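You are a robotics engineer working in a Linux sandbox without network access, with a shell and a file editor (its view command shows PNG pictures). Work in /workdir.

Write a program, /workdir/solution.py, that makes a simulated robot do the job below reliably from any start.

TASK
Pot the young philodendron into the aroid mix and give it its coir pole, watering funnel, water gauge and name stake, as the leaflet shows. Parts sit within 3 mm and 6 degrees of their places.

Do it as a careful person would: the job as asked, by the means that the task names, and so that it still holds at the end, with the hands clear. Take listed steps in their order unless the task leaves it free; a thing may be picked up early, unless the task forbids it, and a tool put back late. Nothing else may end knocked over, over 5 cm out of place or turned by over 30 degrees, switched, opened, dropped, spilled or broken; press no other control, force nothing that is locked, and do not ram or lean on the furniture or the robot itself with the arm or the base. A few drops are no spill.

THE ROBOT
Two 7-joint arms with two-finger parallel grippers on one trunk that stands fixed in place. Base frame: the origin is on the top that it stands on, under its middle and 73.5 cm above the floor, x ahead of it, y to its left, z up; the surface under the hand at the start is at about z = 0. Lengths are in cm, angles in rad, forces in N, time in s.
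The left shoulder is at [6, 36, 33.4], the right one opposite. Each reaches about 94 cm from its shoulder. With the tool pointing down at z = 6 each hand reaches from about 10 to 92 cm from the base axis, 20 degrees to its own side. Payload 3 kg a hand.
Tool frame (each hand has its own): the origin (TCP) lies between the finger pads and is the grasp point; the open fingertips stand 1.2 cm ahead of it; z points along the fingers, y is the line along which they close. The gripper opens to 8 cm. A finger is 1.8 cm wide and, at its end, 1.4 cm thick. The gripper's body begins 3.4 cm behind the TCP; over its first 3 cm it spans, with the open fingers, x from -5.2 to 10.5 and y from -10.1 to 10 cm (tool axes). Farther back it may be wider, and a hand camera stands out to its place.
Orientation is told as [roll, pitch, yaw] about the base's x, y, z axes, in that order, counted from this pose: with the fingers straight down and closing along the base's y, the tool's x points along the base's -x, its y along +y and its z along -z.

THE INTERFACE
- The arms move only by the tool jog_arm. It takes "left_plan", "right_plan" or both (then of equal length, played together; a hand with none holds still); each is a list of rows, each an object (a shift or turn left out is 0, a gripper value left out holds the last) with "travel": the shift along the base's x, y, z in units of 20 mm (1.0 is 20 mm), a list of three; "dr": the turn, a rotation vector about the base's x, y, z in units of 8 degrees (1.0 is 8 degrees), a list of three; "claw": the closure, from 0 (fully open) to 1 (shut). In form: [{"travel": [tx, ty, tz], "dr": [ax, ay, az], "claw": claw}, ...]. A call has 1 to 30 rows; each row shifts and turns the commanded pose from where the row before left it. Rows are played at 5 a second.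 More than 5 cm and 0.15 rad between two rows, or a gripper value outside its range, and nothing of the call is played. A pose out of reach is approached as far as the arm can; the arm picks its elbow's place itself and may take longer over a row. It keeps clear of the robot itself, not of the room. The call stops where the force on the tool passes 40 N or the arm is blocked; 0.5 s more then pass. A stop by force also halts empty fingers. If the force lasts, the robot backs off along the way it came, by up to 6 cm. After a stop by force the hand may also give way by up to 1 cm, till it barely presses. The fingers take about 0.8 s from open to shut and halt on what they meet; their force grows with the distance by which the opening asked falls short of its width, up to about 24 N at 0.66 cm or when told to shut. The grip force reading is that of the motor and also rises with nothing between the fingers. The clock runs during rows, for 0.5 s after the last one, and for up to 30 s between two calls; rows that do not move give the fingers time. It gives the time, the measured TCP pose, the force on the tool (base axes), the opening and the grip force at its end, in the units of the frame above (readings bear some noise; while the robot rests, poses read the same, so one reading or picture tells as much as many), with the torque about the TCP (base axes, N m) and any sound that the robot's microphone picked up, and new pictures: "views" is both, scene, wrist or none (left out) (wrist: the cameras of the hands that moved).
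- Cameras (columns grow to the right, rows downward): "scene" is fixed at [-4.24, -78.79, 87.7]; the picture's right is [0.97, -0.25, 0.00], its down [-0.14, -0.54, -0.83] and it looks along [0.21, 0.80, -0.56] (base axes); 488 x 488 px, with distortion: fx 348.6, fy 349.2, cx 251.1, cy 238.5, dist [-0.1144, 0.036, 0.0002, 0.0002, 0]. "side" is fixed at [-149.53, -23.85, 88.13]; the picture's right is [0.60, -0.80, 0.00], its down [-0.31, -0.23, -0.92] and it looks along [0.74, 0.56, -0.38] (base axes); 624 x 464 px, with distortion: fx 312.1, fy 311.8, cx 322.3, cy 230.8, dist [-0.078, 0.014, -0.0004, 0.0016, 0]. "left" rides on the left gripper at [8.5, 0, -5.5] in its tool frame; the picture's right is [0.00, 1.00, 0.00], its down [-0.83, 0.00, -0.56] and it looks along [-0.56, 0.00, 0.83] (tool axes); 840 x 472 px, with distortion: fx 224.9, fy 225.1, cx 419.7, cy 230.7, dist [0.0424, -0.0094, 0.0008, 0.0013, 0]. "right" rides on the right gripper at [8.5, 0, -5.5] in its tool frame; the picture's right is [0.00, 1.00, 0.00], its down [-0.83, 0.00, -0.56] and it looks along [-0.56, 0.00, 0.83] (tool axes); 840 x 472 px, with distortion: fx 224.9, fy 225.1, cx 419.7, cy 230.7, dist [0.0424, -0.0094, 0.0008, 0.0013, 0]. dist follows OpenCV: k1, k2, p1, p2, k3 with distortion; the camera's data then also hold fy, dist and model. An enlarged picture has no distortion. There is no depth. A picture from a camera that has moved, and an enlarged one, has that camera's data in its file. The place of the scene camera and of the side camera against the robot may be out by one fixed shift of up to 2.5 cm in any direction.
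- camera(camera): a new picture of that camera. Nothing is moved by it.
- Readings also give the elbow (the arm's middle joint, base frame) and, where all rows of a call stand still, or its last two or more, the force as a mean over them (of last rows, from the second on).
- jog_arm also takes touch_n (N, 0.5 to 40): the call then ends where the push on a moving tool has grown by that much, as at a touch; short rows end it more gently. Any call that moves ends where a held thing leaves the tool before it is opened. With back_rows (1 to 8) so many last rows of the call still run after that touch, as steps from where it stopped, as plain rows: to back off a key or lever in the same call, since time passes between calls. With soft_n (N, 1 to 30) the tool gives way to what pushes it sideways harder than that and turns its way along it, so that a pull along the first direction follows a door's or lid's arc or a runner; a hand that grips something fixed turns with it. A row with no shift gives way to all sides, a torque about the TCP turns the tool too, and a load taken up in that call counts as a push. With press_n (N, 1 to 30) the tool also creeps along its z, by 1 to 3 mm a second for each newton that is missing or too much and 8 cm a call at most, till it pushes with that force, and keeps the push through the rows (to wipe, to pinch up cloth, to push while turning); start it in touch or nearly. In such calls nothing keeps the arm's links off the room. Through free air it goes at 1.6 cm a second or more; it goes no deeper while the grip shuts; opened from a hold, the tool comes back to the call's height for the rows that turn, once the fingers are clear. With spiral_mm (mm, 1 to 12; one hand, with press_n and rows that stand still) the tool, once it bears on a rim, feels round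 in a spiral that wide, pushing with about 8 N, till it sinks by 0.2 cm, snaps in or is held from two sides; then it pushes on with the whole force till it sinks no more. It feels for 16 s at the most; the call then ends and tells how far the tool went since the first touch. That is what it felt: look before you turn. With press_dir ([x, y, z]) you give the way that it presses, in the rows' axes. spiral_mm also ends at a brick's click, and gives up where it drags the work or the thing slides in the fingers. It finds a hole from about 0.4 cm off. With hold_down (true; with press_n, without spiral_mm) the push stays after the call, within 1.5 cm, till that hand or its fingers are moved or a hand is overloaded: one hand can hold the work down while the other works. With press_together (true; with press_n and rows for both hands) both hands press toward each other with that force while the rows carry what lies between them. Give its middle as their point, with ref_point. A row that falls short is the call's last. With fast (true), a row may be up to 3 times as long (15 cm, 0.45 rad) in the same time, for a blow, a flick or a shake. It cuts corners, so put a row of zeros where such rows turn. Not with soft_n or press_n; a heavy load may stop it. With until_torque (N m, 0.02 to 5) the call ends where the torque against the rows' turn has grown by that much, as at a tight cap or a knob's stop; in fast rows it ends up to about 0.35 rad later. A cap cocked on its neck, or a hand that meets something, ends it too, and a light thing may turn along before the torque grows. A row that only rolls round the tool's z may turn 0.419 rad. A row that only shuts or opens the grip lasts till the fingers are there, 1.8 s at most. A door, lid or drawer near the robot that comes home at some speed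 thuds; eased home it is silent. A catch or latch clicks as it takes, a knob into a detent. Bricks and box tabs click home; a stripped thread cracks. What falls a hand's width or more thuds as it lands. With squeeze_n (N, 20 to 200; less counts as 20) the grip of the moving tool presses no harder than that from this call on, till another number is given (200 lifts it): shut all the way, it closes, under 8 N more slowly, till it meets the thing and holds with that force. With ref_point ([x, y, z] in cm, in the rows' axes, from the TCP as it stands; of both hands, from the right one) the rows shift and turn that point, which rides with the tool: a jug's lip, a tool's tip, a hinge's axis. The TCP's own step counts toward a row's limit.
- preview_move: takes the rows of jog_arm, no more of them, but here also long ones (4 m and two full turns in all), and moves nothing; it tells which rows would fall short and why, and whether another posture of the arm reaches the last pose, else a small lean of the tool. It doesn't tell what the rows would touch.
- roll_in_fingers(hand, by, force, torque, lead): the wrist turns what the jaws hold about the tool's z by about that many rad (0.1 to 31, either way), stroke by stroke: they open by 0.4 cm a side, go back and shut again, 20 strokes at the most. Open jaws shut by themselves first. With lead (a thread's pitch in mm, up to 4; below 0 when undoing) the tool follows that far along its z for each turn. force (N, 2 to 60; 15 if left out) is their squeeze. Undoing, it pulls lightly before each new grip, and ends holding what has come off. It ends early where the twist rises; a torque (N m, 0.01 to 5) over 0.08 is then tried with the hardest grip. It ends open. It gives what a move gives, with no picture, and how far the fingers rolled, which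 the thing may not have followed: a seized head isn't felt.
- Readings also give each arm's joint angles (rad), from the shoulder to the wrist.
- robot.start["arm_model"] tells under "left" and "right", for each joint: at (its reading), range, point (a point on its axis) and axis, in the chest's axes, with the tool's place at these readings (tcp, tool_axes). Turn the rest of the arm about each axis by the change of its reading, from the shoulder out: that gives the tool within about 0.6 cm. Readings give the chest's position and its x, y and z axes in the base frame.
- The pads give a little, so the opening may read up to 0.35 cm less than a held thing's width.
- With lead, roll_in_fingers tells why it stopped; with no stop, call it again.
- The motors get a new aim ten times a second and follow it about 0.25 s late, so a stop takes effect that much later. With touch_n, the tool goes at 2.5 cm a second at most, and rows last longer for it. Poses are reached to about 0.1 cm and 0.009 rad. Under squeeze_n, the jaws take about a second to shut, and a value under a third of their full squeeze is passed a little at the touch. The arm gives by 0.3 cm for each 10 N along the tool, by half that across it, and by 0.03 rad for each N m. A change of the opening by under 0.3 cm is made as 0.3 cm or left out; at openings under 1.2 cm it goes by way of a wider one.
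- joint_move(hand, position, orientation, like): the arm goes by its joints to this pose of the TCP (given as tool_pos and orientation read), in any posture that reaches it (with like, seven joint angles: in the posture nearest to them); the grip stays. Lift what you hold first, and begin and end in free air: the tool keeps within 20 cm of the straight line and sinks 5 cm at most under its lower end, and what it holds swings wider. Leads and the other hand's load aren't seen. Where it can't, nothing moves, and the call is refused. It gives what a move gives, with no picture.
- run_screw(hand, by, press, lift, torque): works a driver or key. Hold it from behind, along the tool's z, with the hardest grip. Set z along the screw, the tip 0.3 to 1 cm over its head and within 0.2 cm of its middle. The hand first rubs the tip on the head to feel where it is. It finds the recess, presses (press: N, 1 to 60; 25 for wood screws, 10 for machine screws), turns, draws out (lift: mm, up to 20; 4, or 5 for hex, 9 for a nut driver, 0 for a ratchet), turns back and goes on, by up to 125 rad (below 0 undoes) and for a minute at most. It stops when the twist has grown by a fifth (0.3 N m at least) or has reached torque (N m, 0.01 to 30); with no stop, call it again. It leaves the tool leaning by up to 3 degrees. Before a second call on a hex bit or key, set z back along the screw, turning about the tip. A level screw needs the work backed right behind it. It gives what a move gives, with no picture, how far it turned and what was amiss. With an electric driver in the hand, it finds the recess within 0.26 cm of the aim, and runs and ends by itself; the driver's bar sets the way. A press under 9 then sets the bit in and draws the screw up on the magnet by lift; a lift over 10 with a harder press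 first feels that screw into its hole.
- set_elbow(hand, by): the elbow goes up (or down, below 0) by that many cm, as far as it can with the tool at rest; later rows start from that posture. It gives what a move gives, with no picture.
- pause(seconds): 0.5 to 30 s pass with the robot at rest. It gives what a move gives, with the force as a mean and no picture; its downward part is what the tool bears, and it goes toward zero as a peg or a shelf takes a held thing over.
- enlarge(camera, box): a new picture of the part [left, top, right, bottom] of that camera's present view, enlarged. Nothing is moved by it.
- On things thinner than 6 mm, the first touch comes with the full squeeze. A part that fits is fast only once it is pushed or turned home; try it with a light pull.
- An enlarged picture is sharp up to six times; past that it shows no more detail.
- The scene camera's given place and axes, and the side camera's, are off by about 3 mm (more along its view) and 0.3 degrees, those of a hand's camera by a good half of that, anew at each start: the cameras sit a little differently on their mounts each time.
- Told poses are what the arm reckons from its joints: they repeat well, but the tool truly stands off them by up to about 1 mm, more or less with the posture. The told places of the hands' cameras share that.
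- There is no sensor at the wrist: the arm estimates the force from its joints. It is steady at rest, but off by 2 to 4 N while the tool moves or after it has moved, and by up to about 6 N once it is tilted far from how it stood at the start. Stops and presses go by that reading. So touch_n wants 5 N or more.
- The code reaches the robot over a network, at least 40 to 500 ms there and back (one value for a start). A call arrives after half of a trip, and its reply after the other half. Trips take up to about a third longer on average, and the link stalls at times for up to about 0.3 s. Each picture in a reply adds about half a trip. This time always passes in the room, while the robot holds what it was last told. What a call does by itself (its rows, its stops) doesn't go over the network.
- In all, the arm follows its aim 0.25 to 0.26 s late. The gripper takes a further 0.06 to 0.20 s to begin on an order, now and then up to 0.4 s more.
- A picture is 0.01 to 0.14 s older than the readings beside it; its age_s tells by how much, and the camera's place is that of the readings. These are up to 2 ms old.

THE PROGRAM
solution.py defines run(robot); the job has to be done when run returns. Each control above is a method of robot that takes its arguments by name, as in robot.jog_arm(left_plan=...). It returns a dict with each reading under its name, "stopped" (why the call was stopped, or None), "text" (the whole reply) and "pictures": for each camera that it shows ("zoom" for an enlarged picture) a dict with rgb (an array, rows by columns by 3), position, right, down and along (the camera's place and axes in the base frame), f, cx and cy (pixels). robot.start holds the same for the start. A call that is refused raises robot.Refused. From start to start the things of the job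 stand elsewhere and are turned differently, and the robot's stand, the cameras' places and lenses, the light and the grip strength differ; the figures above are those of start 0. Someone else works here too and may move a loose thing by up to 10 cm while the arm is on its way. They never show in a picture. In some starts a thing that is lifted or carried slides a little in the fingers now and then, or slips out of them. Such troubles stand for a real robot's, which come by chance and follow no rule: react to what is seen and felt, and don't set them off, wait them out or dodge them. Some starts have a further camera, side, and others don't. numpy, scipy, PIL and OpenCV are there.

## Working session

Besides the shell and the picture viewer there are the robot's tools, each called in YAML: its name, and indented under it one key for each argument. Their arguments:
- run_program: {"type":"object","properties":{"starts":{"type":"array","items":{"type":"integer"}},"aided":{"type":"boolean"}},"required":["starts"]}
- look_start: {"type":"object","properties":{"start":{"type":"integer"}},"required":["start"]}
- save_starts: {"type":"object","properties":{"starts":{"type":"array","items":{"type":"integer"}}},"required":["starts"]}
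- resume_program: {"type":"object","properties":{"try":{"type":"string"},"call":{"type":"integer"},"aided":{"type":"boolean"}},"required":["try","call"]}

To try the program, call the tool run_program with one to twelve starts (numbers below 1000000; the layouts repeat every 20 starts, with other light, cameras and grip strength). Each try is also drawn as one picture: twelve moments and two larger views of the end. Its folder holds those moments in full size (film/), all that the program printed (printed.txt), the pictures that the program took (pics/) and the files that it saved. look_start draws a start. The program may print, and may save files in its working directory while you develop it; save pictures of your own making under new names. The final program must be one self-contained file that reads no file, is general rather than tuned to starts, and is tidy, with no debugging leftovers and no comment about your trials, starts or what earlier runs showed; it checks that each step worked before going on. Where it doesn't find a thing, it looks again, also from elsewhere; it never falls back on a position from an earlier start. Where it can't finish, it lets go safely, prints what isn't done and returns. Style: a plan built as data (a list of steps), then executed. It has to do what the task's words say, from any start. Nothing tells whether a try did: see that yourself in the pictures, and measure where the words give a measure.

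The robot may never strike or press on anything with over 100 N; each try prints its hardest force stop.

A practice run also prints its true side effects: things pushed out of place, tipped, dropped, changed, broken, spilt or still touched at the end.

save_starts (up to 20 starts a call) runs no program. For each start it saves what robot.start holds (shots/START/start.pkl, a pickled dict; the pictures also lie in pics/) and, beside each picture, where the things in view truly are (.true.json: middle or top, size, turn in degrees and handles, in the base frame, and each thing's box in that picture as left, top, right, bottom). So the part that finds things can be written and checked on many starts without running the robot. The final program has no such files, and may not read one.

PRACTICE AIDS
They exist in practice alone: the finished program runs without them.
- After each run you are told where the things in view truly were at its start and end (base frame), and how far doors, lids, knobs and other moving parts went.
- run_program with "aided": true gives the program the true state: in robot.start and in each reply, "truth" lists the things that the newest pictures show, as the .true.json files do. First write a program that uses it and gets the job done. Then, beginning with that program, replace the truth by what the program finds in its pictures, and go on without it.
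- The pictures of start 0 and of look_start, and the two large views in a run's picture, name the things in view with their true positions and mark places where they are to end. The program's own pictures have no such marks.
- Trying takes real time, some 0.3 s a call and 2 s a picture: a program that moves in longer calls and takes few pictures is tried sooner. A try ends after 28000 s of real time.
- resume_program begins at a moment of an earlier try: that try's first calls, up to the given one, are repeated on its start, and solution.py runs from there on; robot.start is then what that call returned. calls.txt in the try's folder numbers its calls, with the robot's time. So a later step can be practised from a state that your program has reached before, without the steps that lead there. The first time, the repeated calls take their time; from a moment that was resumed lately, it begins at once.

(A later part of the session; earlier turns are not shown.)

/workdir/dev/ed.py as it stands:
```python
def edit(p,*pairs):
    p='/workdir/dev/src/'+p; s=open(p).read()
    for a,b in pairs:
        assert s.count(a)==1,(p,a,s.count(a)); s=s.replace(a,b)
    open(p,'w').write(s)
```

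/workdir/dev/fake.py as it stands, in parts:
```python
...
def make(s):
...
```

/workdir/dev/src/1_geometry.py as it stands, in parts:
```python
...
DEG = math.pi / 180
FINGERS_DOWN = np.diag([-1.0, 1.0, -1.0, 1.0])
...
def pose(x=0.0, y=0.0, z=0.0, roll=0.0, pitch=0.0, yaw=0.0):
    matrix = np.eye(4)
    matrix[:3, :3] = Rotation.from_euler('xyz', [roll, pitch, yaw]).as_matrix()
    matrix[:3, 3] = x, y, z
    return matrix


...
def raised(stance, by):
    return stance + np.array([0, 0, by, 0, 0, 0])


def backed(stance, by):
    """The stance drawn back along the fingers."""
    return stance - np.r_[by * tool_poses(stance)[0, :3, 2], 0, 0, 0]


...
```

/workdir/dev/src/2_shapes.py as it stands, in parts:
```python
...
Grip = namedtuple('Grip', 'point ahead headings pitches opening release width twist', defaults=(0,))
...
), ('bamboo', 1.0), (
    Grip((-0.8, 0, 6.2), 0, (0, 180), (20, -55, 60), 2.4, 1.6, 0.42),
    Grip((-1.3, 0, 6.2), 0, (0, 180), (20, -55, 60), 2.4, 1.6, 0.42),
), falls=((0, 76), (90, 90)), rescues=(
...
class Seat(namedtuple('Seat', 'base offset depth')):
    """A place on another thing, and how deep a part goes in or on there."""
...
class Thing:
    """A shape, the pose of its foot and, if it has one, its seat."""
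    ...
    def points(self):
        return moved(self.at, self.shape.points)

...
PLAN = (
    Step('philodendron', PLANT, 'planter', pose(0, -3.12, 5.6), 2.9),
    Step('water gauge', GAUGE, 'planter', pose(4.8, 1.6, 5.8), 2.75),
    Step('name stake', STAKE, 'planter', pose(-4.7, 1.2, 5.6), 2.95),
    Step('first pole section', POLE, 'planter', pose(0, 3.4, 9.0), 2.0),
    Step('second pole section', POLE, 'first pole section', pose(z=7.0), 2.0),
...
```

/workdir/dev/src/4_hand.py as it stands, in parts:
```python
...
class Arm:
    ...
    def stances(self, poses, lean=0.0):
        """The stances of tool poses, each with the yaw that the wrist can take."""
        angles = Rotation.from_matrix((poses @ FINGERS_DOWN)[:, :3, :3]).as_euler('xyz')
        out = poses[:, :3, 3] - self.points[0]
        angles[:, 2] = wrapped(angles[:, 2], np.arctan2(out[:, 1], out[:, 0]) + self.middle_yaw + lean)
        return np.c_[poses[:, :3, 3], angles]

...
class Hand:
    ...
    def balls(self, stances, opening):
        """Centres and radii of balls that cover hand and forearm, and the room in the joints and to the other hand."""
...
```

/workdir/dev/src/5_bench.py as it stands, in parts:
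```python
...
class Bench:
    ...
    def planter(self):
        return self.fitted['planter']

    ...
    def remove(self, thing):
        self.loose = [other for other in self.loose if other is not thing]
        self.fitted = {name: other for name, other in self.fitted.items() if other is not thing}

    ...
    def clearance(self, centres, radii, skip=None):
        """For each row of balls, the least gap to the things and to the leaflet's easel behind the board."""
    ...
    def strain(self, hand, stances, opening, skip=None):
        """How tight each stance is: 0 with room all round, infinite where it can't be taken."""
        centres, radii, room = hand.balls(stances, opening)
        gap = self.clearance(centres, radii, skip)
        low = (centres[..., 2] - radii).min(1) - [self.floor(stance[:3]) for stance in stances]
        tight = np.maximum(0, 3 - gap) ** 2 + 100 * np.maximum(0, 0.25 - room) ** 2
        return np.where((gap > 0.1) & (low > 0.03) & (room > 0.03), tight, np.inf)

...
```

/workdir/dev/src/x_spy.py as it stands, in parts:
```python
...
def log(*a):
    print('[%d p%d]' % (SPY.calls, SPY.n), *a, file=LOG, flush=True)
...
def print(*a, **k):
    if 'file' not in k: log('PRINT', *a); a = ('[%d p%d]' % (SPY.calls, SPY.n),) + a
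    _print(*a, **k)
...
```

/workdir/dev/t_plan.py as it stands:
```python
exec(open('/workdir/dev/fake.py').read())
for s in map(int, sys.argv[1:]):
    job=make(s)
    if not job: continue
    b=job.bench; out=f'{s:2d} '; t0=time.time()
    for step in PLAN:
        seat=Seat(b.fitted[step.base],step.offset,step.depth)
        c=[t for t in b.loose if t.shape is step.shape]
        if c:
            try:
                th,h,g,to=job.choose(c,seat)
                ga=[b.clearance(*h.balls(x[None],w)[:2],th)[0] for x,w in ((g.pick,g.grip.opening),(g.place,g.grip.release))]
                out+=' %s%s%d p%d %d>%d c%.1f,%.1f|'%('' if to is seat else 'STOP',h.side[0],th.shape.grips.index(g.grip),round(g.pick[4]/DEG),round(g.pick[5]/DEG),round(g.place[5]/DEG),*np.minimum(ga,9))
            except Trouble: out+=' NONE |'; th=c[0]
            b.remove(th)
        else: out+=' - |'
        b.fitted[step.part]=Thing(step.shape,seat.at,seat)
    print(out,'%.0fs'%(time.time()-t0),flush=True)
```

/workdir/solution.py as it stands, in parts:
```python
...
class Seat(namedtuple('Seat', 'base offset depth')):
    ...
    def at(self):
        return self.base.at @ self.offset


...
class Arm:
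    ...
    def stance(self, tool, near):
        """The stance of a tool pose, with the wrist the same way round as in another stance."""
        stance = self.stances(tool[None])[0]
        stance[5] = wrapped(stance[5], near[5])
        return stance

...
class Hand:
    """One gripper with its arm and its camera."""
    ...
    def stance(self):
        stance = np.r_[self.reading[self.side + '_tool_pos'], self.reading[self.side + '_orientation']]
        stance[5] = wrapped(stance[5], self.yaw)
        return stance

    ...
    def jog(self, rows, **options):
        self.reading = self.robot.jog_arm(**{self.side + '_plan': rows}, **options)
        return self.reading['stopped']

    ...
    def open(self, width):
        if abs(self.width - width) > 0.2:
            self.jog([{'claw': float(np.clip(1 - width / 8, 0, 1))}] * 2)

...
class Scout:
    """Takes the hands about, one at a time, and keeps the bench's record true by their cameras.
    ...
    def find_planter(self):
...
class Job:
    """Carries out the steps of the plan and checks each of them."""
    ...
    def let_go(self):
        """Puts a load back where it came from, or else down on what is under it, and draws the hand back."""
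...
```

```bash
cd /workdir && python - <<'E'
exec(open('dev/ed.py').read())
edit('5_bench.py',("tight = np.maximum(0, 3 - gap) ** 2 + 100","tight = np.maximum(0, 3 - gap) ** 2 + 20 * np.maximum(0, 0.9 - gap) ** 2 + 100"))
E
(python dev/t_plan.py 3 5 9 10 > /tmp/p0 &  python dev/t_plan.py 11 12 15 18 > /tmp/p1; wait); cat /tmp/p0 /tmp/p1 | cut -c1-230
cat > dev/src/x_drop.py <<'E'


# ---- practice drops (dev only)
import random
DROP = DROP_PARTS.copy()
_glide, _carry, _do = Hand.glide, Job.carry, Job.do
def carry(self, move, name):
    global CURRENT
    CURRENT = name
    return _carry(self, move, name)
def glide(self, goal, pace=None, **options):
    start = self.stance
    if self.load and CURRENT in DROP and np.linalg.norm((goal - start)[:2]) > 6:
        DROP.remove(CURRENT)
        rnd = random.Random(repr(SPY.start['left_tool_pos']) + CURRENT + SEED)
        way = goal - start
        n = np.linalg.norm(way[:2]); centre = SPY.bench.planter.at[:2, 3]
        far = [t for t in np.linspace(0.05, 1, 20) if np.linalg.norm((start + t * way)[:2] - centre) > 13] or [0.05]
        t = rnd.choice(far)
        _glide(self, start + way * max(0.0, t - 4 / n), pace)
        step = (way[:3] / n * 1.0).tolist()
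        self.jog([{'travel': step}, {'travel': step, 'claw': max(0, 1 - (self.width + 1.2) / 8)}, {'travel': step}, {'travel': step}, {'travel': step}])
        self.jog([{'claw': 1.0}] * 2)
        print('DEV dropped', CURRENT, self.stance[:3])
        return 'the held thing left the tool'
    return _glide(self, goal, pace, **options)
def do(self, step):
    if step.part in SKIP: return
    try: _do(self, step)
    except Hopeless as e: print('HOPELESS', step.part, e); self.let_go(); SKIP.append(step.part)
Hand.glide, Job.carry, Job.do = glide, carry, do
_review = Scout.review
def execute(self, plan):
    self.scout.find_planter()
    for step in plan: self.do(step)
Job.execute = execute
E
cat > dev/src/x_cfg.py <<'E'

DROP_PARTS = ['philodendron', 'water gauge', 'name stake', 'second pole section', 'funnel']
SKIP = []
SEED = 'a'
E
cat > dev/build.sh <<'E'
#!/bin/bash
cd /workdir/dev/src
if [ "$1" = final ]; then cat [1-9]_*.py > /workdir/solution.py; else cat [1-9]_*.py x_spy.py "$@" > /workdir/solution.py; fi
python -m py_compile /workdir/solution.py && wc -l /workdir/solution.py
E
dev/build.sh
```

```text
 3  l0 p-5 -166>-168 c7.8,8.9| l0 p30 -150>-75 c2.8,1.6| l0 p35 90>90 c2.6,0.2| r0 p20 -30>15 c2.8,1.2| r0 p10 0>0 c3.6,3.5| r0 p40 15>15 c5.5,3.3| r1 p15 0>0 c5.7,3.2| 20s
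 5  l0 p20 25>-168 c8.2,8.8| l0 p35 15>15 c1.4,1.6| l0 p35 90>90 c2.6,0.2| l0 p15 0>30 c2.2,1.0| r0 p20 -45>-45 c3.1,3.4| r0 p40 0>0 c7.6,3.3| r1 p15 0>0 c6.5,3.2| 19s
 9  l0 p10 -61>-168 c7.8,8.9| l0 p20 15>0 c1.4,1.3| l0 p35 90>90 c2.6,0.2| r0 p20 -45>15 c2.6,1.2| r0 p10 75>75 c2.6,3.3| r0 p10 0>0 c4.2,3.5| r1 p15 15>15 c9.0,3.2| 21s
10  l1 p30 -10>12 c6.5,8.7| l0 p20 0>0 c3.0,1.3| l1 p30 90>90 c2.6,0.3| r0 p20 0>15 c2.8,1.2| r0 p10 105>105 c1.6,3.1| r0 p10 0>0 c4.6,3.5| r1 p15 15>15 c9.0,3.2| 21s
11  l1 p35 -73>12 c8.3,8.7| l0 p20 30>0 c3.2,1.3| l0 p35 90>90 c2.6,0.2| l0 p20 0>15 c2.8,1.2| r0 p15 75>75 c3.3,3.4| r0 p30 15>15 c9.0,3.3| r1 p35 165>165 c1.9,3.1| 21s
12  r0 p10 31>192 c7.6,8.9| l0 p20 0>0 c4.0,1.3| l0 p35 90>90 c2.6,0.2| r0 p15 15>30 c2.8,1.0| r0 p10 105>105 c1.4,3.1| r0 p35 45>45 c4.9,3.3| r1 p15 0>0 c5.7,3.2| 21s
15  l0 p0 -179>-168 c5.6,9.0| l0 p40 75>15 c2.4,1.6| l0 p35 90>90 c2.6,0.2| r0 p15 0>30 c2.6,1.0| r0 p20 45>45 c3.7,3.4| r0 p40 15>15 c3.8,3.3| r1 p15 0>0 c7.9,3.2| 18s
18  r0 p10 232>192 c7.7,8.9| l0 p20 90>0 c2.1,1.3| l0 p35 90>90 c2.6,0.2| r0 p15 0>30 c2.1,1.0| r0 p30 -60>-60 c2.2,3.3| r0 p15 0>0 c5.0,3.4| r1 p15 0>0 c5.6,3.2| 20s
1575 /workdir/solution.py
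```

```bash
cd /workdir && cat > dev/t_tmp.py <<'E'
exec(open('/workdir/dev/fake.py').read())
np.set_printoptions(precision=2)
for s in (3,10,0):
    job=make(s); b=job.bench; h=job.scout.hands[0]
    for step in PLAN[:2]:
        seat=Seat(b.fitted[step.base],step.offset,step.depth); b.fitted[step.part]=Thing(step.shape,seat.at,seat)
    seat=Seat(b.planter,PLAN[2].offset,2.95); print(s,b.planter.at[:2,3],h.arm.limits.T, h.arm.points[0])
    for p in range(30,56,5):
        tool=seat.at@pose(-0.8,0,6.2,0,p*DEG,180*DEG)@FINGERS_DOWN
        st=h.arm.stances(tool[None]); st[0,5]=90*DEG; 
        hover=backed(st[0],6); way=np.array([st[0],(st[0] + hover) / 2, hover, raised(st[0], 6), raised(hover, 7)])
        c,r,room=h.balls(way,1.6); print(p,st[0,:3],'gap',b.clearance(c,r),'room',room, 'default yaw', h.arm.stances(tool[None],35*DEG)[0,5]/DEG)
E
python dev/t_tmp.py
```

```text
3 [30.   3.5] [[-2.86 -1.73 -2.86  0.1  -2.86  0.2  -3.65]
 [ 2.86  1.73  2.86  3.04  2.86  3.12  2.08]] [ 5.99 36.   33.4 ]
30 [31.2  9.  12.7] gap [0.14 1.27 3.12 1.02 6.39] room [0.16 0.14 0.08 0.13 0.05] default yaw 90.0
35 [31.2  9.  12.7] gap [0.24 1.76 2.33 1.08 6.41] room [0.21 0.14 0.07 0.13 0.03] default yaw 90.0
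40 [31.2  9.  12.7] gap [0.48 1.24 1.41 1.14 6.42] room [0.2  0.13 0.07 0.13 0.02] default yaw 90.0
45 [31.2  9.  12.7] gap [0.77 0.65 0.68 1.2  6.4 ] room [0.19 0.12 0.06 0.12 0.01] default yaw 90.0
50 [31.2  9.  12.7] gap [0.9  0.6  0.62 1.26 6.31] room [0.18 0.11 0.05 0.11 0.01] default yaw 90.0
55 [31.2  9.  12.7] gap [0.85 0.6  0.68 1.32 5.33] room [0.17 0.11 0.05 0.11 0.  ] default yaw 90.0
10 [30.   3.5] [[-2.86 -1.73 -2.86  0.1  -2.86  0.2  -3.65]
 [ 2.86  1.73  2.86  3.04  2.86  3.12  2.08]] [ 6.   35.98 33.39]
30 [31.2  9.  12.7] gap [0.14 1.27 3.12 1.02 6.39] room [0.16 0.14 0.07 0.13 0.05] default yaw 89.99999999999999
35 [31.2  9.  12.7] gap [0.24 1.76 3.57 1.08 6.41] room [0.21 0.14 0.07 0.13 0.03] default yaw 90.00000000000004
40 [31.2  9.  12.7] gap [0.48 2.28 3.14 1.14 6.42] room [0.2  0.13 0.07 0.13 0.02] default yaw 90.00000000000004
45 [31.2  9.  12.7] gap [0.77 2.33 2.3  1.2  6.4 ] room [0.19 0.12 0.06 0.12 0.01] default yaw 90.00000000000004
50 [31.2  9.  12.7] gap [0.9  1.59 1.57 1.26 6.36] room [0.18 0.11 0.05 0.11 0.01] default yaw 89.99999999999999
55 [31.2  9.  12.7] gap [0.97 0.8  0.9  1.32 6.27] room [0.17 0.11 0.05 0.11 0.  ] default yaw 89.99999999999999
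0 [35.   3.5] [[-2.86 -1.73 -2.86  0.1  -2.86  0.2  -3.65]
 [ 2.86  1.73  2.86  3.04  2.86  3.12  2.08]] [ 6.   36.   33.42]
30 [36.2  9.  12.7] gap [0.14 1.27 3.12 1.02 6.39] room [0.18 0.23 0.2  0.25 0.19] default yaw 90.0
35 [36.2  9.  12.7] gap [0.24 1.76 3.09 1.08 6.41] room [0.25 0.25 0.2  0.25 0.18] default yaw 90.0
40 [36.2  9.  12.7] gap [0.48 1.73 2.1  1.14 6.42] room [0.31 0.25 0.2  0.25 0.17] default yaw 90.0
45 [36.2  9.  12.7] gap [0.77 0.99 1.15 1.2  6.4 ] room [0.3  0.24 0.19 0.25 0.16] default yaw 90.0
50 [36.2  9.  12.7] gap [0.6  0.19 0.35 1.26 6.36] room [0.29 0.24 0.19 0.24 0.16] default yaw 90.0
55 [36.2  9.  12.7] gap [ 0.51  0.02 -0.02  1.32  5.49] room [0.29 0.24 0.19 0.23 0.15] default yaw 90.0
```

```bash
cd /workdir && python - <<'E'
exec(open('dev/ed.py').read())
edit('2_shapes.py',("Grip((-0.8, 0, 6.2)","Grip((-1.0, 0, 6.3)"),("Grip((-1.3, 0, 6.2)","Grip((-1.4, 0, 6.4)"))
E
(python dev/t_plan.py 3 0 > /tmp/p0 &  python dev/t_plan.py 10 4 > /tmp/p1; wait); cat /tmp/p0 /tmp/p1 | cut -c1-130; dev/build.sh
```

```text
 3  l0 p-5 -166>-168 c7.8,8.9| l0 p30 -150>-75 c2.8,1.6| l1 p30 90>90 c2.8,0.4| r0 p20 -30>15 c2.8,1.2| r0 p10 0>0 c3.6,3.5| r0 p4
 0  l0 p10 87>-168 c9.0,8.9| l0 p20 0>0 c3.9,1.3| l0 p45 90>90 c2.7,1.0| r0 p20 15>15 c3.1,1.2| r0 p10 30>30 c3.0,3.5| r0 p10 0>0 
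10  l1 p30 -10>12 c6.5,8.7| l0 p20 0>0 c3.0,1.3| l1 p30 90>90 c2.8,0.4| r0 p20 0>15 c2.8,1.2| r0 p10 105>105 c1.6,3.1| r0 p10 0>0 
 4  l0 p10 -77>-168 c5.7,8.9| l0 p25 0>0 c3.8,1.3| l0 p45 90>90 c2.7,1.0| r0 p20 -15>15 c3.4,1.2| r0 p10 60>60 c2.0,3.5| r0 p15 15
1575 /workdir/solution.py
```

run_program:
  starts: [3,7,10,0,9,8]
  aided: true

```text
start 3: the program ran to its end; ended at 549 s after 257 calls; force stops 0; side effects: none; picture: runs/021_start3/film.png
truly, at the start (base frame, cm): young philodendron middle [35.5, 21.1, 8.5], turned -88.0 degrees; coir pole section middle [34.0, -11.8, 5.4], turned -117.0 degrees; coir pole section middle [25.3, -29.7, 5.4], turned -21.0 degrees; coir pole section middle [44.8, -15.1, 5.4], turned -92.0 degrees; watering funnel middle [41.1, -28.1, 3.3], turned -152.0 degrees; water gauge middle [46.7, 17.0, 4.8], turned -168.0 degrees; bamboo name stake middle [38.1, 33.5, 4.9], turned -90.0 degrees; leaflet middle [60.1, 13.0, 13.3], turned -89.0 degrees; glazed planter middle [30.0, 3.5, 6.4], turned -90.0 degrees
truly, at the end (base frame, cm): young philodendron middle [25.0, 3.8, 14.1], turned -90.0 degrees; coir pole section middle [34.0, -11.8, 5.4], turned -117.0 degrees; coir pole section middle [25.3, -29.7, 5.4], turned -21.0 degrees; coir pole section middle [44.8, -15.1, 5.4], turned -92.0 degrees; watering funnel middle [41.1, -28.1, 3.3], turned -152.0 degrees; water gauge middle [31.5, -1.3, 10.6], turned -93.0 degrees; bamboo name stake middle [38.1, 33.4, 4.9], turned -90.0 degrees
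[116 p23] name stake: something is in the way of the fingers
[136 p27] name stake: it has been moved
[154 p30] name stake: something is in the way of the fingers
[174 p34] name stake: it has been moved
[192 p37] name stake: something is in the way of the fingers
[210 p40] name stake: something is in the way of the fingers
[228 p43] name stake: something is in the way of the fingers
[248 p47] name stake: it has been moved
[251 p47] Stopped: the name stake could not be fitted.
[257 p47] Not fitted: name stake, first pole section, second pole section, third pole section, funnel.
[257 p47] t 548.3 cpu 43

start 7: the program crashed; ended at 356 s after 259 calls; force stops 0; side effects: none; picture: runs/021_start7/film.png
truly, at the start (base frame, cm): young philodendron middle [37.1, 22.9, 8.5], turned 104.0 degrees; coir pole section middle [28.0, -10.0, 5.4], turned 110.0 degrees; coir pole section middle [28.4, -25.4, 5.4], turned 127.0 degrees; coir pole section middle [36.6, -12.0, 5.4], turned 152.0 degrees; watering funnel middle [36.7, -30.1, 3.3], turned 97.0 degrees; bamboo name stake middle [38.1, 33.5, 4.9], turned -90.0 degrees; leaflet middle [60.7, 3.0, 13.3], turned -93.0 degrees
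truly, at the end (base frame, cm): young philodendron middle [24.9, 3.8, 14.1], turned -91.0 degrees; coir pole section middle [28.0, -10.0, 5.4], turned 110.0 degrees; coir pole section middle [28.4, -25.4, 5.4], turned 127.0 degrees; coir pole section middle [36.6, -12.0, 5.4], turned 152.0 degrees; watering funnel middle [36.7, -30.1, 3.3], turned 97.0 degrees; water gauge middle [31.6, -1.3, 10.6], turned -55.0 degrees; bamboo name stake middle [31.1, 8.2, 10.1], turned -89.0 degrees; glazed planter middle [29.9, 3.5, 6.4], turned -89.0 degrees; work board middle [31.2, 3.5, 1.8], turned -90.0 degrees; leaflet middle [60.7, 3.0, 13.3], turned -93.0 degrees; work board middle [16.4, 3.5, -13.0], turned -90.0 degrees
[259 p33] t 356.3 cpu 26
Traceback (most recent call last):
  File "solution.py", line 1574, in run
    try: _run(SPY)
         ~~~~^^^^^
  File "solution.py", line 1481, in run
    stage()
    ~~~~~^^
  File "solution.py", line 1479, in <lambda>
    for stage in (lambda: job.execute(PLAN), job.withdraw):
                          ~~~~~~~~~~~^^^^^^
  File "solution.py", line 1466, in execute
    self.do(step)
    ~~~~~~~^^^^^^
  File "solution.py", line 1329, in do
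    self.carry(self.choose(things, seat), step.part)
    ~~~~~~~~~~^^^^^^^^^^^^^^^^^^^^^^^^^^^^^^^^^^^^^^
  File "solution.py", line 1367, in carry
    self.take(hand, thing, grasp)
    ~~~~~~~~~^^^^^^^^^^^^^^^^^^^^
  File "solution.py", line 1386, in take
    if not self.scout.sight(hand, thing):
           ~~~~~~~~~~~~~~~~^^^^^^^^^^^^^
  File "solution.py", line 1543, in new
    out = old(*a, **k)
  File "solution.py", line 1274, in sight
    return self.recognise(hand.look(moved(thing.at, thing.showing.points)), thing, spread)
           ~~~~~~~~~~~~~~^^^^^^^^^^^^^^^^^^^^^^^^^^^^^^^^^^^^^^^^^^^^^^^^^^^^^^^^^^^^^^^^^
  File "solution.py", line 1543, in new
    out = old(*a, **k)
  File "solution.py", line 1262, in recognise
    guesses = [thing.at, view.match(shape, thing.at, 1.2)[1]]
                         ~~~~~~~~~~^^^^^^^^^^^^^^^^^^^^^^
  File "solution.py", line 487, in match
    part = cv2.warpAffine(self.likeness(colour, shrink), crop, (size + 2 * play).tolist(),
                          ~~~~~~~~~~~~~^^^^^^^^^^^^^^^^
  File "solution.py", line 441, in likeness
    logs = np.log(small + 5) - self.hand.board_colour
           ~~~~~~~~~~~~~~~~~~^~~~~~~~~~~~~~~~~~~~~~~~
TypeError: unsupported operand type(s) for -: 'float' and 'NoneType'

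start 10: the program ran to its end; ended at 735 s after 288 calls; force stops 0; side effects: none; picture: runs/021_start10/film.png
truly, at the start (base frame, cm): young philodendron middle [28.3, 23.6, 8.5], turned -112.0 degrees; coir pole section middle [24.8, -10.2, 5.4], turned -109.0 degrees; coir pole section middle [43.6, -29.9, 5.4], turned -166.0 degrees; coir pole section middle [39.8, -11.7, 5.4], turned -18.0 degrees; watering funnel middle [34.9, -28.2, 3.3], turned -38.0 degrees; water gauge middle [42.6, 28.7, 4.8], turned 75.0 degrees; bamboo name stake middle [38.1, 33.5, 4.9], turned -90.0 degrees; leaflet middle [60.4, 1.8, 13.3], turned -89.0 degrees; glazed planter middle [30.0, 3.5, 6.4], turned -90.0 degrees; work board middle [31.2, 3.5, 1.8], turned -90.0 degrees
truly, at the end (base frame, cm): young philodendron middle [19.5, 8.5, 4.9], turned -139.0 degrees; coir pole section middle [24.8, -10.2, 5.4], turned -109.0 degrees; coir pole section middle [43.6, -29.9, 5.4], turned -166.0 degrees; coir pole section middle [39.8, -11.7, 5.4], turned -18.0 degrees; watering funnel middle [34.9, -28.2, 3.3], turned -38.0 degrees; water gauge middle [42.6, 28.7, 4.8], turned 75.0 degrees; bamboo name stake middle [38.1, 33.5, 4.9], turned -90.0 degrees
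[39 p9] philodendron: the left hand was stopped: stopped in row 1 (left hand): the held thing left the tool; the commanded pose is now the measured one
solution.py:1044: UserWarning: Gimbal lock detected. Setting third angle to zero since it is not possible to uniquely determine all angles.
  places, at_place = self.judge(hand, seat.at @ poses, np.where(usable, 0, np.inf), grip.release, thing)
[101 p20] philodendron: it is no longer where it was
[129 p25] philodendron: it is no longer where it was
[157 p30] philodendron: it is no longer where it was
[186 p35] philodendron: it is no longer where it was
[209 p39] philodendron: it is no longer where it was
[250 p46] philodendron: it is no longer where it was
[279 p51] philodendron: it is no longer where it was
[282 p51] Stopped: the philodendron could not be fitted.
[288 p51] Not fitted: philodendron, water gauge, name stake, first pole section, second pole section, third pole section, funnel.
[288 p51] t 735.0 cpu 324

start 0: the program ran to its end; ended at 2199 s after 1397 calls; force stops 0; side effects: none; picture: runs/021_start0/film.png
truly, at the start (base frame, cm): young philodendron middle [38.5, 20.4, 8.5], turned 165.0 degrees; coir pole section middle [36.5, -17.2, 5.4], turned 131.0 degrees; coir pole section middle [48.5, -24.5, 5.4], turned 71.0 degrees; coir pole section middle [49.0, -4.8, 5.4], turned -92.0 degrees; watering funnel middle [38.8, -30.0, 3.3], turned -170.0 degrees; water gauge middle [48.5, 39.6, 4.8], turned -157.0 degrees; bamboo name stake middle [43.1, 33.5, 4.9], turned -90.0 degrees; leaflet middle [66.2, 7.3, 13.3], turned -91.0 degrees; glazed planter middle [35.0, 3.5, 6.4], turned -90.0 degrees; work board middle [36.2, 3.5, 1.8], turned -90.0 degrees
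truly, at the end (base frame, cm): young philodendron middle [30.1, 3.9, 14.1], turned -92.0 degrees; coir pole section middle [38.4, 3.4, 21.4], turned 129.0 degrees; coir pole section middle [38.4, 3.4, 28.4], turned 70.0 degrees; coir pole section middle [38.4, 3.4, 14.4], turned -92.0 degrees; watering funnel middle [38.4, 3.5, 33.3], turned -169.0 degrees; water gauge middle [36.6, -1.3, 10.6], turned -156.0 degrees; bamboo name stake middle [36.2, 8.2, 10.1], turned -90.0 degrees
[272 p31] name stake: it does not go home
[355 p45] name stake: it has slid to the fingertips
[527 p58] name stake: it does not go home
[817 p81] name stake: it does not go home
[1260 p122] second pole section: it has slid to the fingertips
[1397 p148] All parts are in their places.
[1397 p148] t 2198.7 cpu 102

start 9: the program ran to its end; ended at 1501 s after 816 calls; force stops 0; side effects: none; picture: runs/021_start9/film.png
truly, at the start (base frame, cm): young philodendron middle [37.1, 20.0, 8.5], turned 17.0 degrees; coir pole section middle [41.0, -13.0, 5.4], turned -29.0 degrees; coir pole section middle [42.6, -21.8, 5.4], turned 113.0 degrees; coir pole section middle [31.3, -11.6, 5.4], turned 88.0 degrees; watering funnel middle [35.5, -29.8, 3.3], turned -153.0 degrees; water gauge middle [34.2, 31.9, 4.8], turned -112.0 degrees; bamboo name stake middle [38.1, 33.5, 4.9], turned -90.0 degrees; leaflet middle [60.8, 5.6, 13.3], turned -89.0 degrees; glazed planter middle [30.0, 3.5, 6.4], turned -90.0 degrees; work board middle [31.2, 3.5, 1.8], turned -90.0 degrees
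truly, at the end (base frame, cm): young philodendron middle [25.1, 3.8, 14.1], turned -91.0 degrees; coir pole section middle [41.0, -13.0, 5.4], turned -29.0 degrees; coir pole section middle [42.6, -21.8, 5.4], turned 113.0 degrees; coir pole section middle [31.3, -11.6, 5.4], turned 88.0 degrees; watering funnel middle [35.5, -29.8, 3.3], turned -153.0 degrees; water gauge middle [31.5, -1.3, 10.6], turned -127.0 degrees; bamboo name stake middle [38.1, 36.7, 3.9], turned 89.0 degrees
[244 p31] name stake: it does not go home
solution.py:1044: UserWarning: Gimbal lock detected. Setting third angle to zero since it is not possible to uniquely determine all angles.
  places, at_place = self.judge(hand, seat.at @ poses, np.where(usable, 0, np.inf), grip.release, thing)
[636 p71] name stake: the fingers are empty
[684 p79] name stake: the fingers are empty
[719 p85] name stake: the fingers are empty
[739 p89] name stake: it has been moved
[801 p99] name stake: the fingers are empty
[810 p100] name stake: no hand can take it there
[812 p100] Stopped: the name stake could not be fitted.
[816 p100] Not fitted: name stake, first pole section, second pole section, third pole section, funnel.
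[816 p100] t 1501.3 cpu 118

start 8: the program ran to its end; ended at 651 s after 353 calls; force stops 0; side effects: none; picture: runs/021_start8/film.png
truly, at the start (base frame, cm): young philodendron middle [46.7, 13.1, 8.5], turned 135.0 degrees; coir pole section middle [48.6, -10.5, 5.4], turned -28.0 degrees; coir pole section middle [35.4, -37.3, 5.4], turned -72.0 degrees; coir pole section middle [48.5, -2.1, 5.4], turned 75.0 degrees; watering funnel middle [48.2, -38.5, 3.3], turned -20.0 degrees; water gauge middle [40.7, 29.7, 4.8], turned 95.0 degrees; bamboo name stake middle [43.1, 23.5, 4.9], turned -90.0 degrees; leaflet middle [66.5, -2.8, 13.3], turned -91.0 degrees; glazed planter middle [35.0, -6.5, 6.4], turned -90.0 degrees; work board middle [36.2, -6.5, 1.8], turned -90.0 degrees
truly, at the end (base frame, cm): young philodendron middle [30.0, -6.2, 14.1], turned -90.0 degrees; coir pole section middle [38.3, -6.4, 21.4], turned -28.0 degrees; coir pole section middle [38.3, -6.5, 14.4], turned -72.0 degrees; coir pole section middle [38.3, -6.4, 28.4], turned 75.0 degrees; watering funnel middle [38.3, -6.4, 33.3], turned -20.0 degrees; water gauge middle [36.5, -11.3, 10.6], turned 9.0 degrees; bamboo name stake middle [36.2, -1.8, 10.1], turned -90.0 degrees
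[72 p15] water gauge: it has slid to the fingertips
[353 p67] All parts are in their places.
[353 p67] t 650.4 cpu 59
```

```bash
cd /workdir && L() { awk -F'[][ ]' -v a=$2 -v b=$3 '$2>=a && $2<=b' runs/$1/log.txt | grep -v "confirm" | cut -c1-${4:-170}; }; L 021_start3 98 116; echo; grep -E "HELD|held fit|LOWER|PRINT|SIGHT stake|GRASP.*stake" runs/021_start7/log.txt | tail -n +12 | cut -c1-150 | head -50
```

```text
[98 p19] jog l 2 [31.5  -1.27 13.04] [ -0.5  30.1 -75.1] w 2.95 F [-1.8, 2.4, 0.9] 
[99 p19] jog l 9 [32.25 -4.12 18.29] [ -0.5  30.1 -75.2] w 2.95 F [-1.9, 1.0, 0.0] 
[101 p20] SIGHT gauge True [31.47 -1.29  6.6 ] err [-0.02  0.02 -0.1 ] tilt 0.2/0 misfit 0.24
[102 p20] jog l 6 [32.26 -4.12 29.95] [ -0.5  30.  -75.1] w 2.95 F [-0.9, 0.5, -0.2] 
[103 p20] jog l 15 [42.79 26.52 29.94] [-0.3 34.   0. ] w 2.95 F [-1.7, 0.2, -0.7] 
[104 p20] jog l 1 [42.95 26.49 30.03] [ 0.3 34.3  0.2] w 2.95 F [-1.9, -0.3, -0.6] 
[105 p20] jog l 2 [42.95 26.49 30.01] [ 0.2 34.3  0.2] w 8.0 F [-2.0, -0.2, -0.5] 
[107 p21] stock 1.1s 
[107 p21] GRASP 0.9s left stake (1, array([37.84, 34.86,  7.7 ]), array([-0., 30., 90.]), array([31.06,  9.62, 12.89]), array([-0., 30., 90.]))
[107 p21] GRASP 0.4s right stake None
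[108 p21] jog l 18 [37.82 37.89 29.98] [-0.2 30.  89.9] w 8.0 F [-1.1, -0.8, 0.8] 
[109 p21] jog l 8 [37.84 37.81 12.9 ] [ 0.2 29.8 90.3] w 8.0 F [0.3, -1.2, 0.9] 
[110 p21] jog l 2 [37.84 37.83 12.87] [ 0.2 29.8 90.3] w 2.5 F [-0.3, -1.4, 0.7] 
[112 p22] SIGHT stake True [36.99 33.34  1.3 ] err [-1.11 -0.16 -0.05] tilt 0.0/2 yaw -89.9/-90.0 misfit 1.93
[113 p22] jog l 6 [36.98 36.21 10.39] [-0.2 30.2 90.2] w 2.5 F [1.0, -0.5, -0.2] 
[115 p23] SIGHT stake True [36.77 32.82  1.3 ] err [-1.33 -0.68 -0.05] tilt 0.0/2 yaw -89.9/-90.0 misfit 2.77
[116 p23] jog l 6 [36.9  35.64  9.54] [-0.2 30.2 90.2] w 2.5 F [-0.1, 0.1, 1.3] stopped in row 4 (left hand): the force on the tool changed by as much as w
[116 p23] PRINT name stake: something is in the way of the fingers

[93 p19] GRASP 0.4s right stake None
[98 p20] SIGHT stake True [38.15 33.5   1.29] err [ 0.05  0.   -0.06] tilt 0.0/2 yaw -89.4/-90.0 misfit 0.53
[101 p21] SIGHT stake True [38.16 33.43  1.29] err [ 0.06 -0.07 -0.06] tilt 0.0/2 yaw -89.8/-90.0 misfit 0.62
[104 p22] SIGHT stake True [38.13 33.37  1.3 ] err [ 0.03 -0.13 -0.05] tilt 0.0/2 yaw -90.0/-90.0 misfit 0.67
[109 p23]     held fit 0.64 foot [ 0.16  0.   -0.01] swing 0.7 before err [-0.1  -0.08  0.01] tilt 0.1/0 yaw -90.0/-90.0
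[109 p23] HELD slid 0.00 err [-0.1  -0.08  0.01] tilt 0.1/0 yaw -90.0/-90.0
[117 p25]     held fit 0.79 foot [0.43 0.   0.08] swing 3.1 before err [-0.02 -0.12 -0.03] tilt 0.1/0 yaw -89.8/-90.0
[117 p25] HELD slid -0.14 err [-0.02 -0.34  0.12] tilt 3.1/0 yaw -89.8/-90.0
[121 p25] LOWER stake gap 3.10 [0.02 0.02]
[124 p25] LOWER stake gap 3.09 [0.01 0.02]
[128 p25] LOWER stake gap 3.08 [0.05 0.05]
[132 p25] LOWER stake gap 3.10 [-0.01  0.  ]
[136 p25] LOWER stake gap 3.07 [0.   0.03]
[140 p25] LOWER stake gap 3.11 [0.04 0.1 ]
[144 p25] LOWER stake gap 3.10 [ 0.07 -0.01]
[148 p25] LOWER stake gap 3.09 [-0.07 -0.04]
[156 p27]     held fit 0.84 foot [0.68 0.   0.17] swing 6.1 before err [-0.08 -0.33  0.12] tilt 0.4/3 yaw -89.8/-89.0
[156 p27] HELD slid -0.26 err [-0.08 -0.64  0.25] tilt 5.7/3 yaw -89.8/-89.0
[161 p27] LOWER stake gap 3.18 [0.08 0.  ]
[165 p27] LOWER stake gap 3.19 [ 0.08 -0.03]
[169 p27] LOWER stake gap 3.19 [-0.03  0.03]
[173 p27] LOWER stake gap 3.19 [ 0.04 -0.09]
[177 p27] LOWER stake gap 3.19 [0.06 0.  ]
[181 p27] LOWER stake gap 3.20 [-0.02  0.01]
[185 p27] LOWER stake gap 3.20 [0.02 0.01]
[189 p27] LOWER stake gap 3.18 [-0.    0.03]
[197 p29]     held fit 0.83 foot [-0.44  0.   -0.13] swing 4.1 before err [-0.02 -0.67  0.1 ] tilt 0.3/9 yaw -89.9/-90.0
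[197 p29] HELD slid -0.16 err [-0.02 -0.47  0.06] tilt 4.4/9 yaw -89.9/-90.0
[202 p29] LOWER stake gap 3.18 [0.02 0.04]
[206 p29] LOWER stake gap 3.13 [-0.04 -0.04]
[210 p29] LOWER stake gap 3.20 [0.07 0.01]
[214 p29] LOWER stake gap 3.19 [-0.01  0.05]
[218 p29] LOWER stake gap 3.16 [-0.    0.03]
[222 p29] LOWER stake gap 3.14 [-0.04  0.07]
[226 p29] LOWER stake gap 3.17 [-0.03  0.01]
[230 p29] LOWER stake gap 3.12 [0.03 0.07]
[238 p31]     held fit 0.76 foot [-0.26  0.   -0.01] swing 1.5 before err [-0.02 -0.39  0.15] tilt 0.2/5 yaw -90.2/-90.0
[238 p31] HELD slid -0.09 err [-0.02 -0.24  0.05] tilt 1.4/5 yaw -90.2/-90.0
[243 p31] LOWER stake gap 3.09 [-0.01 -0.  ]
[247 p31] LOWER stake gap 0.60 [ 0.08 -0.01]
[251 p32] SIGHT stake True [30.99  8.13  7.08] err [-0.1  -0.03  0.53] tilt 0.6/0 yaw -89.2/-89.0 misfit 1.73
[251 p32] GRASP 1.2s left stake (1, array([30.99,  9.6 , 13.47]), array([ 0., 31., 91.]), array([31.12,  9.59, 12.88]), array([-0., 30., 90.]))
[251 p32] GRASP 0.5s right stake (0, array([31.  ,  9.19, 13.37]), array([ 0., 56., 91.]), array([31.12,  9.19, 12.78]), array([-0., 55., 90.]))
[259 p33] PRINT t 356.3 cpu 26
```

```bash
cd /workdir && cat > dev/L <<'E'
#!/bin/bash
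# L run from to [width]
awk -F'[][ ]' -v a=$2 -v b=$3 '$2>=a && $2<=b' /workdir/runs/$1/log.txt | grep -v "confirm" | cut -c1-${4:-170}
E
chmod +x dev/L; grep -E "HELD|held fit|LOWER|PRINT|SIGHT stake|GRASP.*stake" runs/021_start9/log.txt | awk -F'[][ ]' '$2>=120 && $2<=245' | cut -c1-150 | head -40; echo; dev/L 021_start10 20 40
```

```text
[122 p25] LOWER stake gap 2.49 [ 0.1  -0.03]
[130 p27]     held fit 0.71 foot [-0.05  0.   -0.07] swing 0.8 before err [ 0.02  0.26 -0.44] tilt 0.4/2 yaw -90.4/-90.0
[130 p27] HELD slid 0.49 err [ 0.02  0.28 -0.41] tilt 1.1/2 yaw -90.5/-90.0
[136 p27] LOWER stake gap 2.52 [ 0.03 -0.01]
[141 p27] LOWER stake gap 2.50 [0.1  0.04]
[146 p27] LOWER stake gap 2.50 [0.04 0.04]
[151 p27] LOWER stake gap 2.49 [0.13 0.02]
[159 p29]     held fit 0.74 foot [-0.06  0.   -0.12] swing 1.3 before err [-0.    0.32 -0.49] tilt 0.2/3 yaw -89.9/-90.0
[159 p29] HELD slid 0.43 err [-0.    0.35 -0.43] tilt 1.3/3 yaw -89.9/-90.0
[165 p29] LOWER stake gap 2.55 [0.08 0.03]
[170 p29] LOWER stake gap 2.56 [ 0.09 -0.02]
[175 p29] LOWER stake gap 2.56 [0.06 0.04]
[180 p29] LOWER stake gap 2.53 [0.06 0.05]
[185 p29] LOWER stake gap 2.52 [0.1  0.03]
[190 p29] LOWER stake gap 2.53 [ 0.06 -0.04]
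[195 p29] LOWER stake gap 2.55 [0.07 0.02]
[200 p29] LOWER stake gap 2.53 [-0.01 -0.02]
[208 p31]     held fit 0.75 foot [-0.04  0.   -0.11] swing 1.0 before err [-0.01  0.31 -0.44] tilt 0.4/5 yaw -90.1/-90.0
[208 p31] HELD slid 0.38 err [-0.01  0.34 -0.38] tilt 0.8/5 yaw -90.1/-90.0
[214 p31] LOWER stake gap 2.55 [0.06 0.07]
[218 p31] LOWER stake gap 2.63 [ 0.07 -0.05]
[222 p31] LOWER stake gap 2.60 [ 0.05 -0.02]
[226 p31] LOWER stake gap 2.60 [0.08 0.02]
[230 p31] LOWER stake gap 2.61 [-0.01  0.03]
[234 p31] LOWER stake gap 2.61 [ 0.01 -0.04]
[239 p31] LOWER stake gap 2.58 [0.09 0.02]
[243 p31] LOWER stake gap 2.60 [ 0.06 -0.02]
[244 p31] PRINT name stake: it does not go home

[20 p4] SIGHT philodendron True [29.67 22.62  0.88] err [-0.21  0.   -0.02] tilt 0.0/0 yaw -111.8/-112.0 
[21 p4] jog l 6 [29.67 22.62 17.2 ] [-0.2 30.1 -9.9] w 4.41 F [-1.4, -0.9, 3.1] 
[23 p5] SIGHT philodendron True [29.71 22.61  0.87] err [-0.17 -0.01 -0.03] tilt 0.0/0 yaw -111.8/-112.0 
[24 p5] jog l 6 [28.25 22.92 14.6 ] [-0.2 30.1 -9.8] w 4.41 F [-0.6, -0.2, 1.0] 
[26 p6] SIGHT philodendron True [29.69 22.61  0.85] err [-0.19 -0.01 -0.05] tilt 0.0/0 yaw -111.8/-112.0 
[27 p6] jog l 1 [28.16 23.01 14.54] [ 0.  29.8 -9.7] w 4.41 F [0.2, 0.0, -0.9] 
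[28 p6] jog l 4 [28.19 23.   14.53] [ 0.3 29.7 -9.5] w 1.7 F [-1.3, 0.5, 0.1] 
[29 p6] jog l 6 [28.16 22.98 18.02] [ 0.4 29.7 -9.5] w 1.53 F [-1.0, -0.5, -0.7] 
[31 p7]     held fit 0.52 foot [-0.05  0.    0.4 ] swing 0.3 before err [ 0.13  0.18 -0.02] tilt 2.4/10 yaw -116.5/-116.0
[31 p7] HELD slid 0.38 err [-0.06  0.22 -0.4 ] tilt 2.4/10 yaw -116.5/-116.0
[32 p7] jog l 7 [28.17 23.02 28.17] [ 0.4 29.7 -9.4] w 1.47 F [-2.1, -0.3, -2.4] 
[33 p7] jog l 12 [25.27  3.18 28.11] [ 2.7 30.2 18.2] w 1.43 F [0.6, -1.2, 0.3] 
[34 p7] jog l 1 [25.3   3.22 26.76] [ 3.2 30.  18.4] w 1.41 F [2.3, -1.6, 0.7] 
[36 p8] SIGHT planter True [29.82  3.52  0.88] err [-0.18  0.02 -0.02] tilt 0.0/0 yaw -90.3/-90.0 
[38 p9]     held fit 0.19 foot [0.81 0.   0.56] swing 3.5 before err [ 7.28 -5.02 15.67] tilt 0.3/73 yaw -90.0/-39.0
[38 p9] HELD slid 0.38 err [ 7.28 -5.02 15.67] tilt 0.3/73 yaw -90.0/-39.0
[39 p9] jog l 1 [25.27  3.33 26.73] [ 3.4 29.9 18.5] w 0.0 F [1.5, -1.8, 0.7] stopped in row 1 (left hand): the held thing left the tool; the commanded p
[39 p9] PRINT philodendron: the left hand was stopped: stopped in row 1 (left hand): the held thing left the tool; the commanded pose is now the measured one
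```

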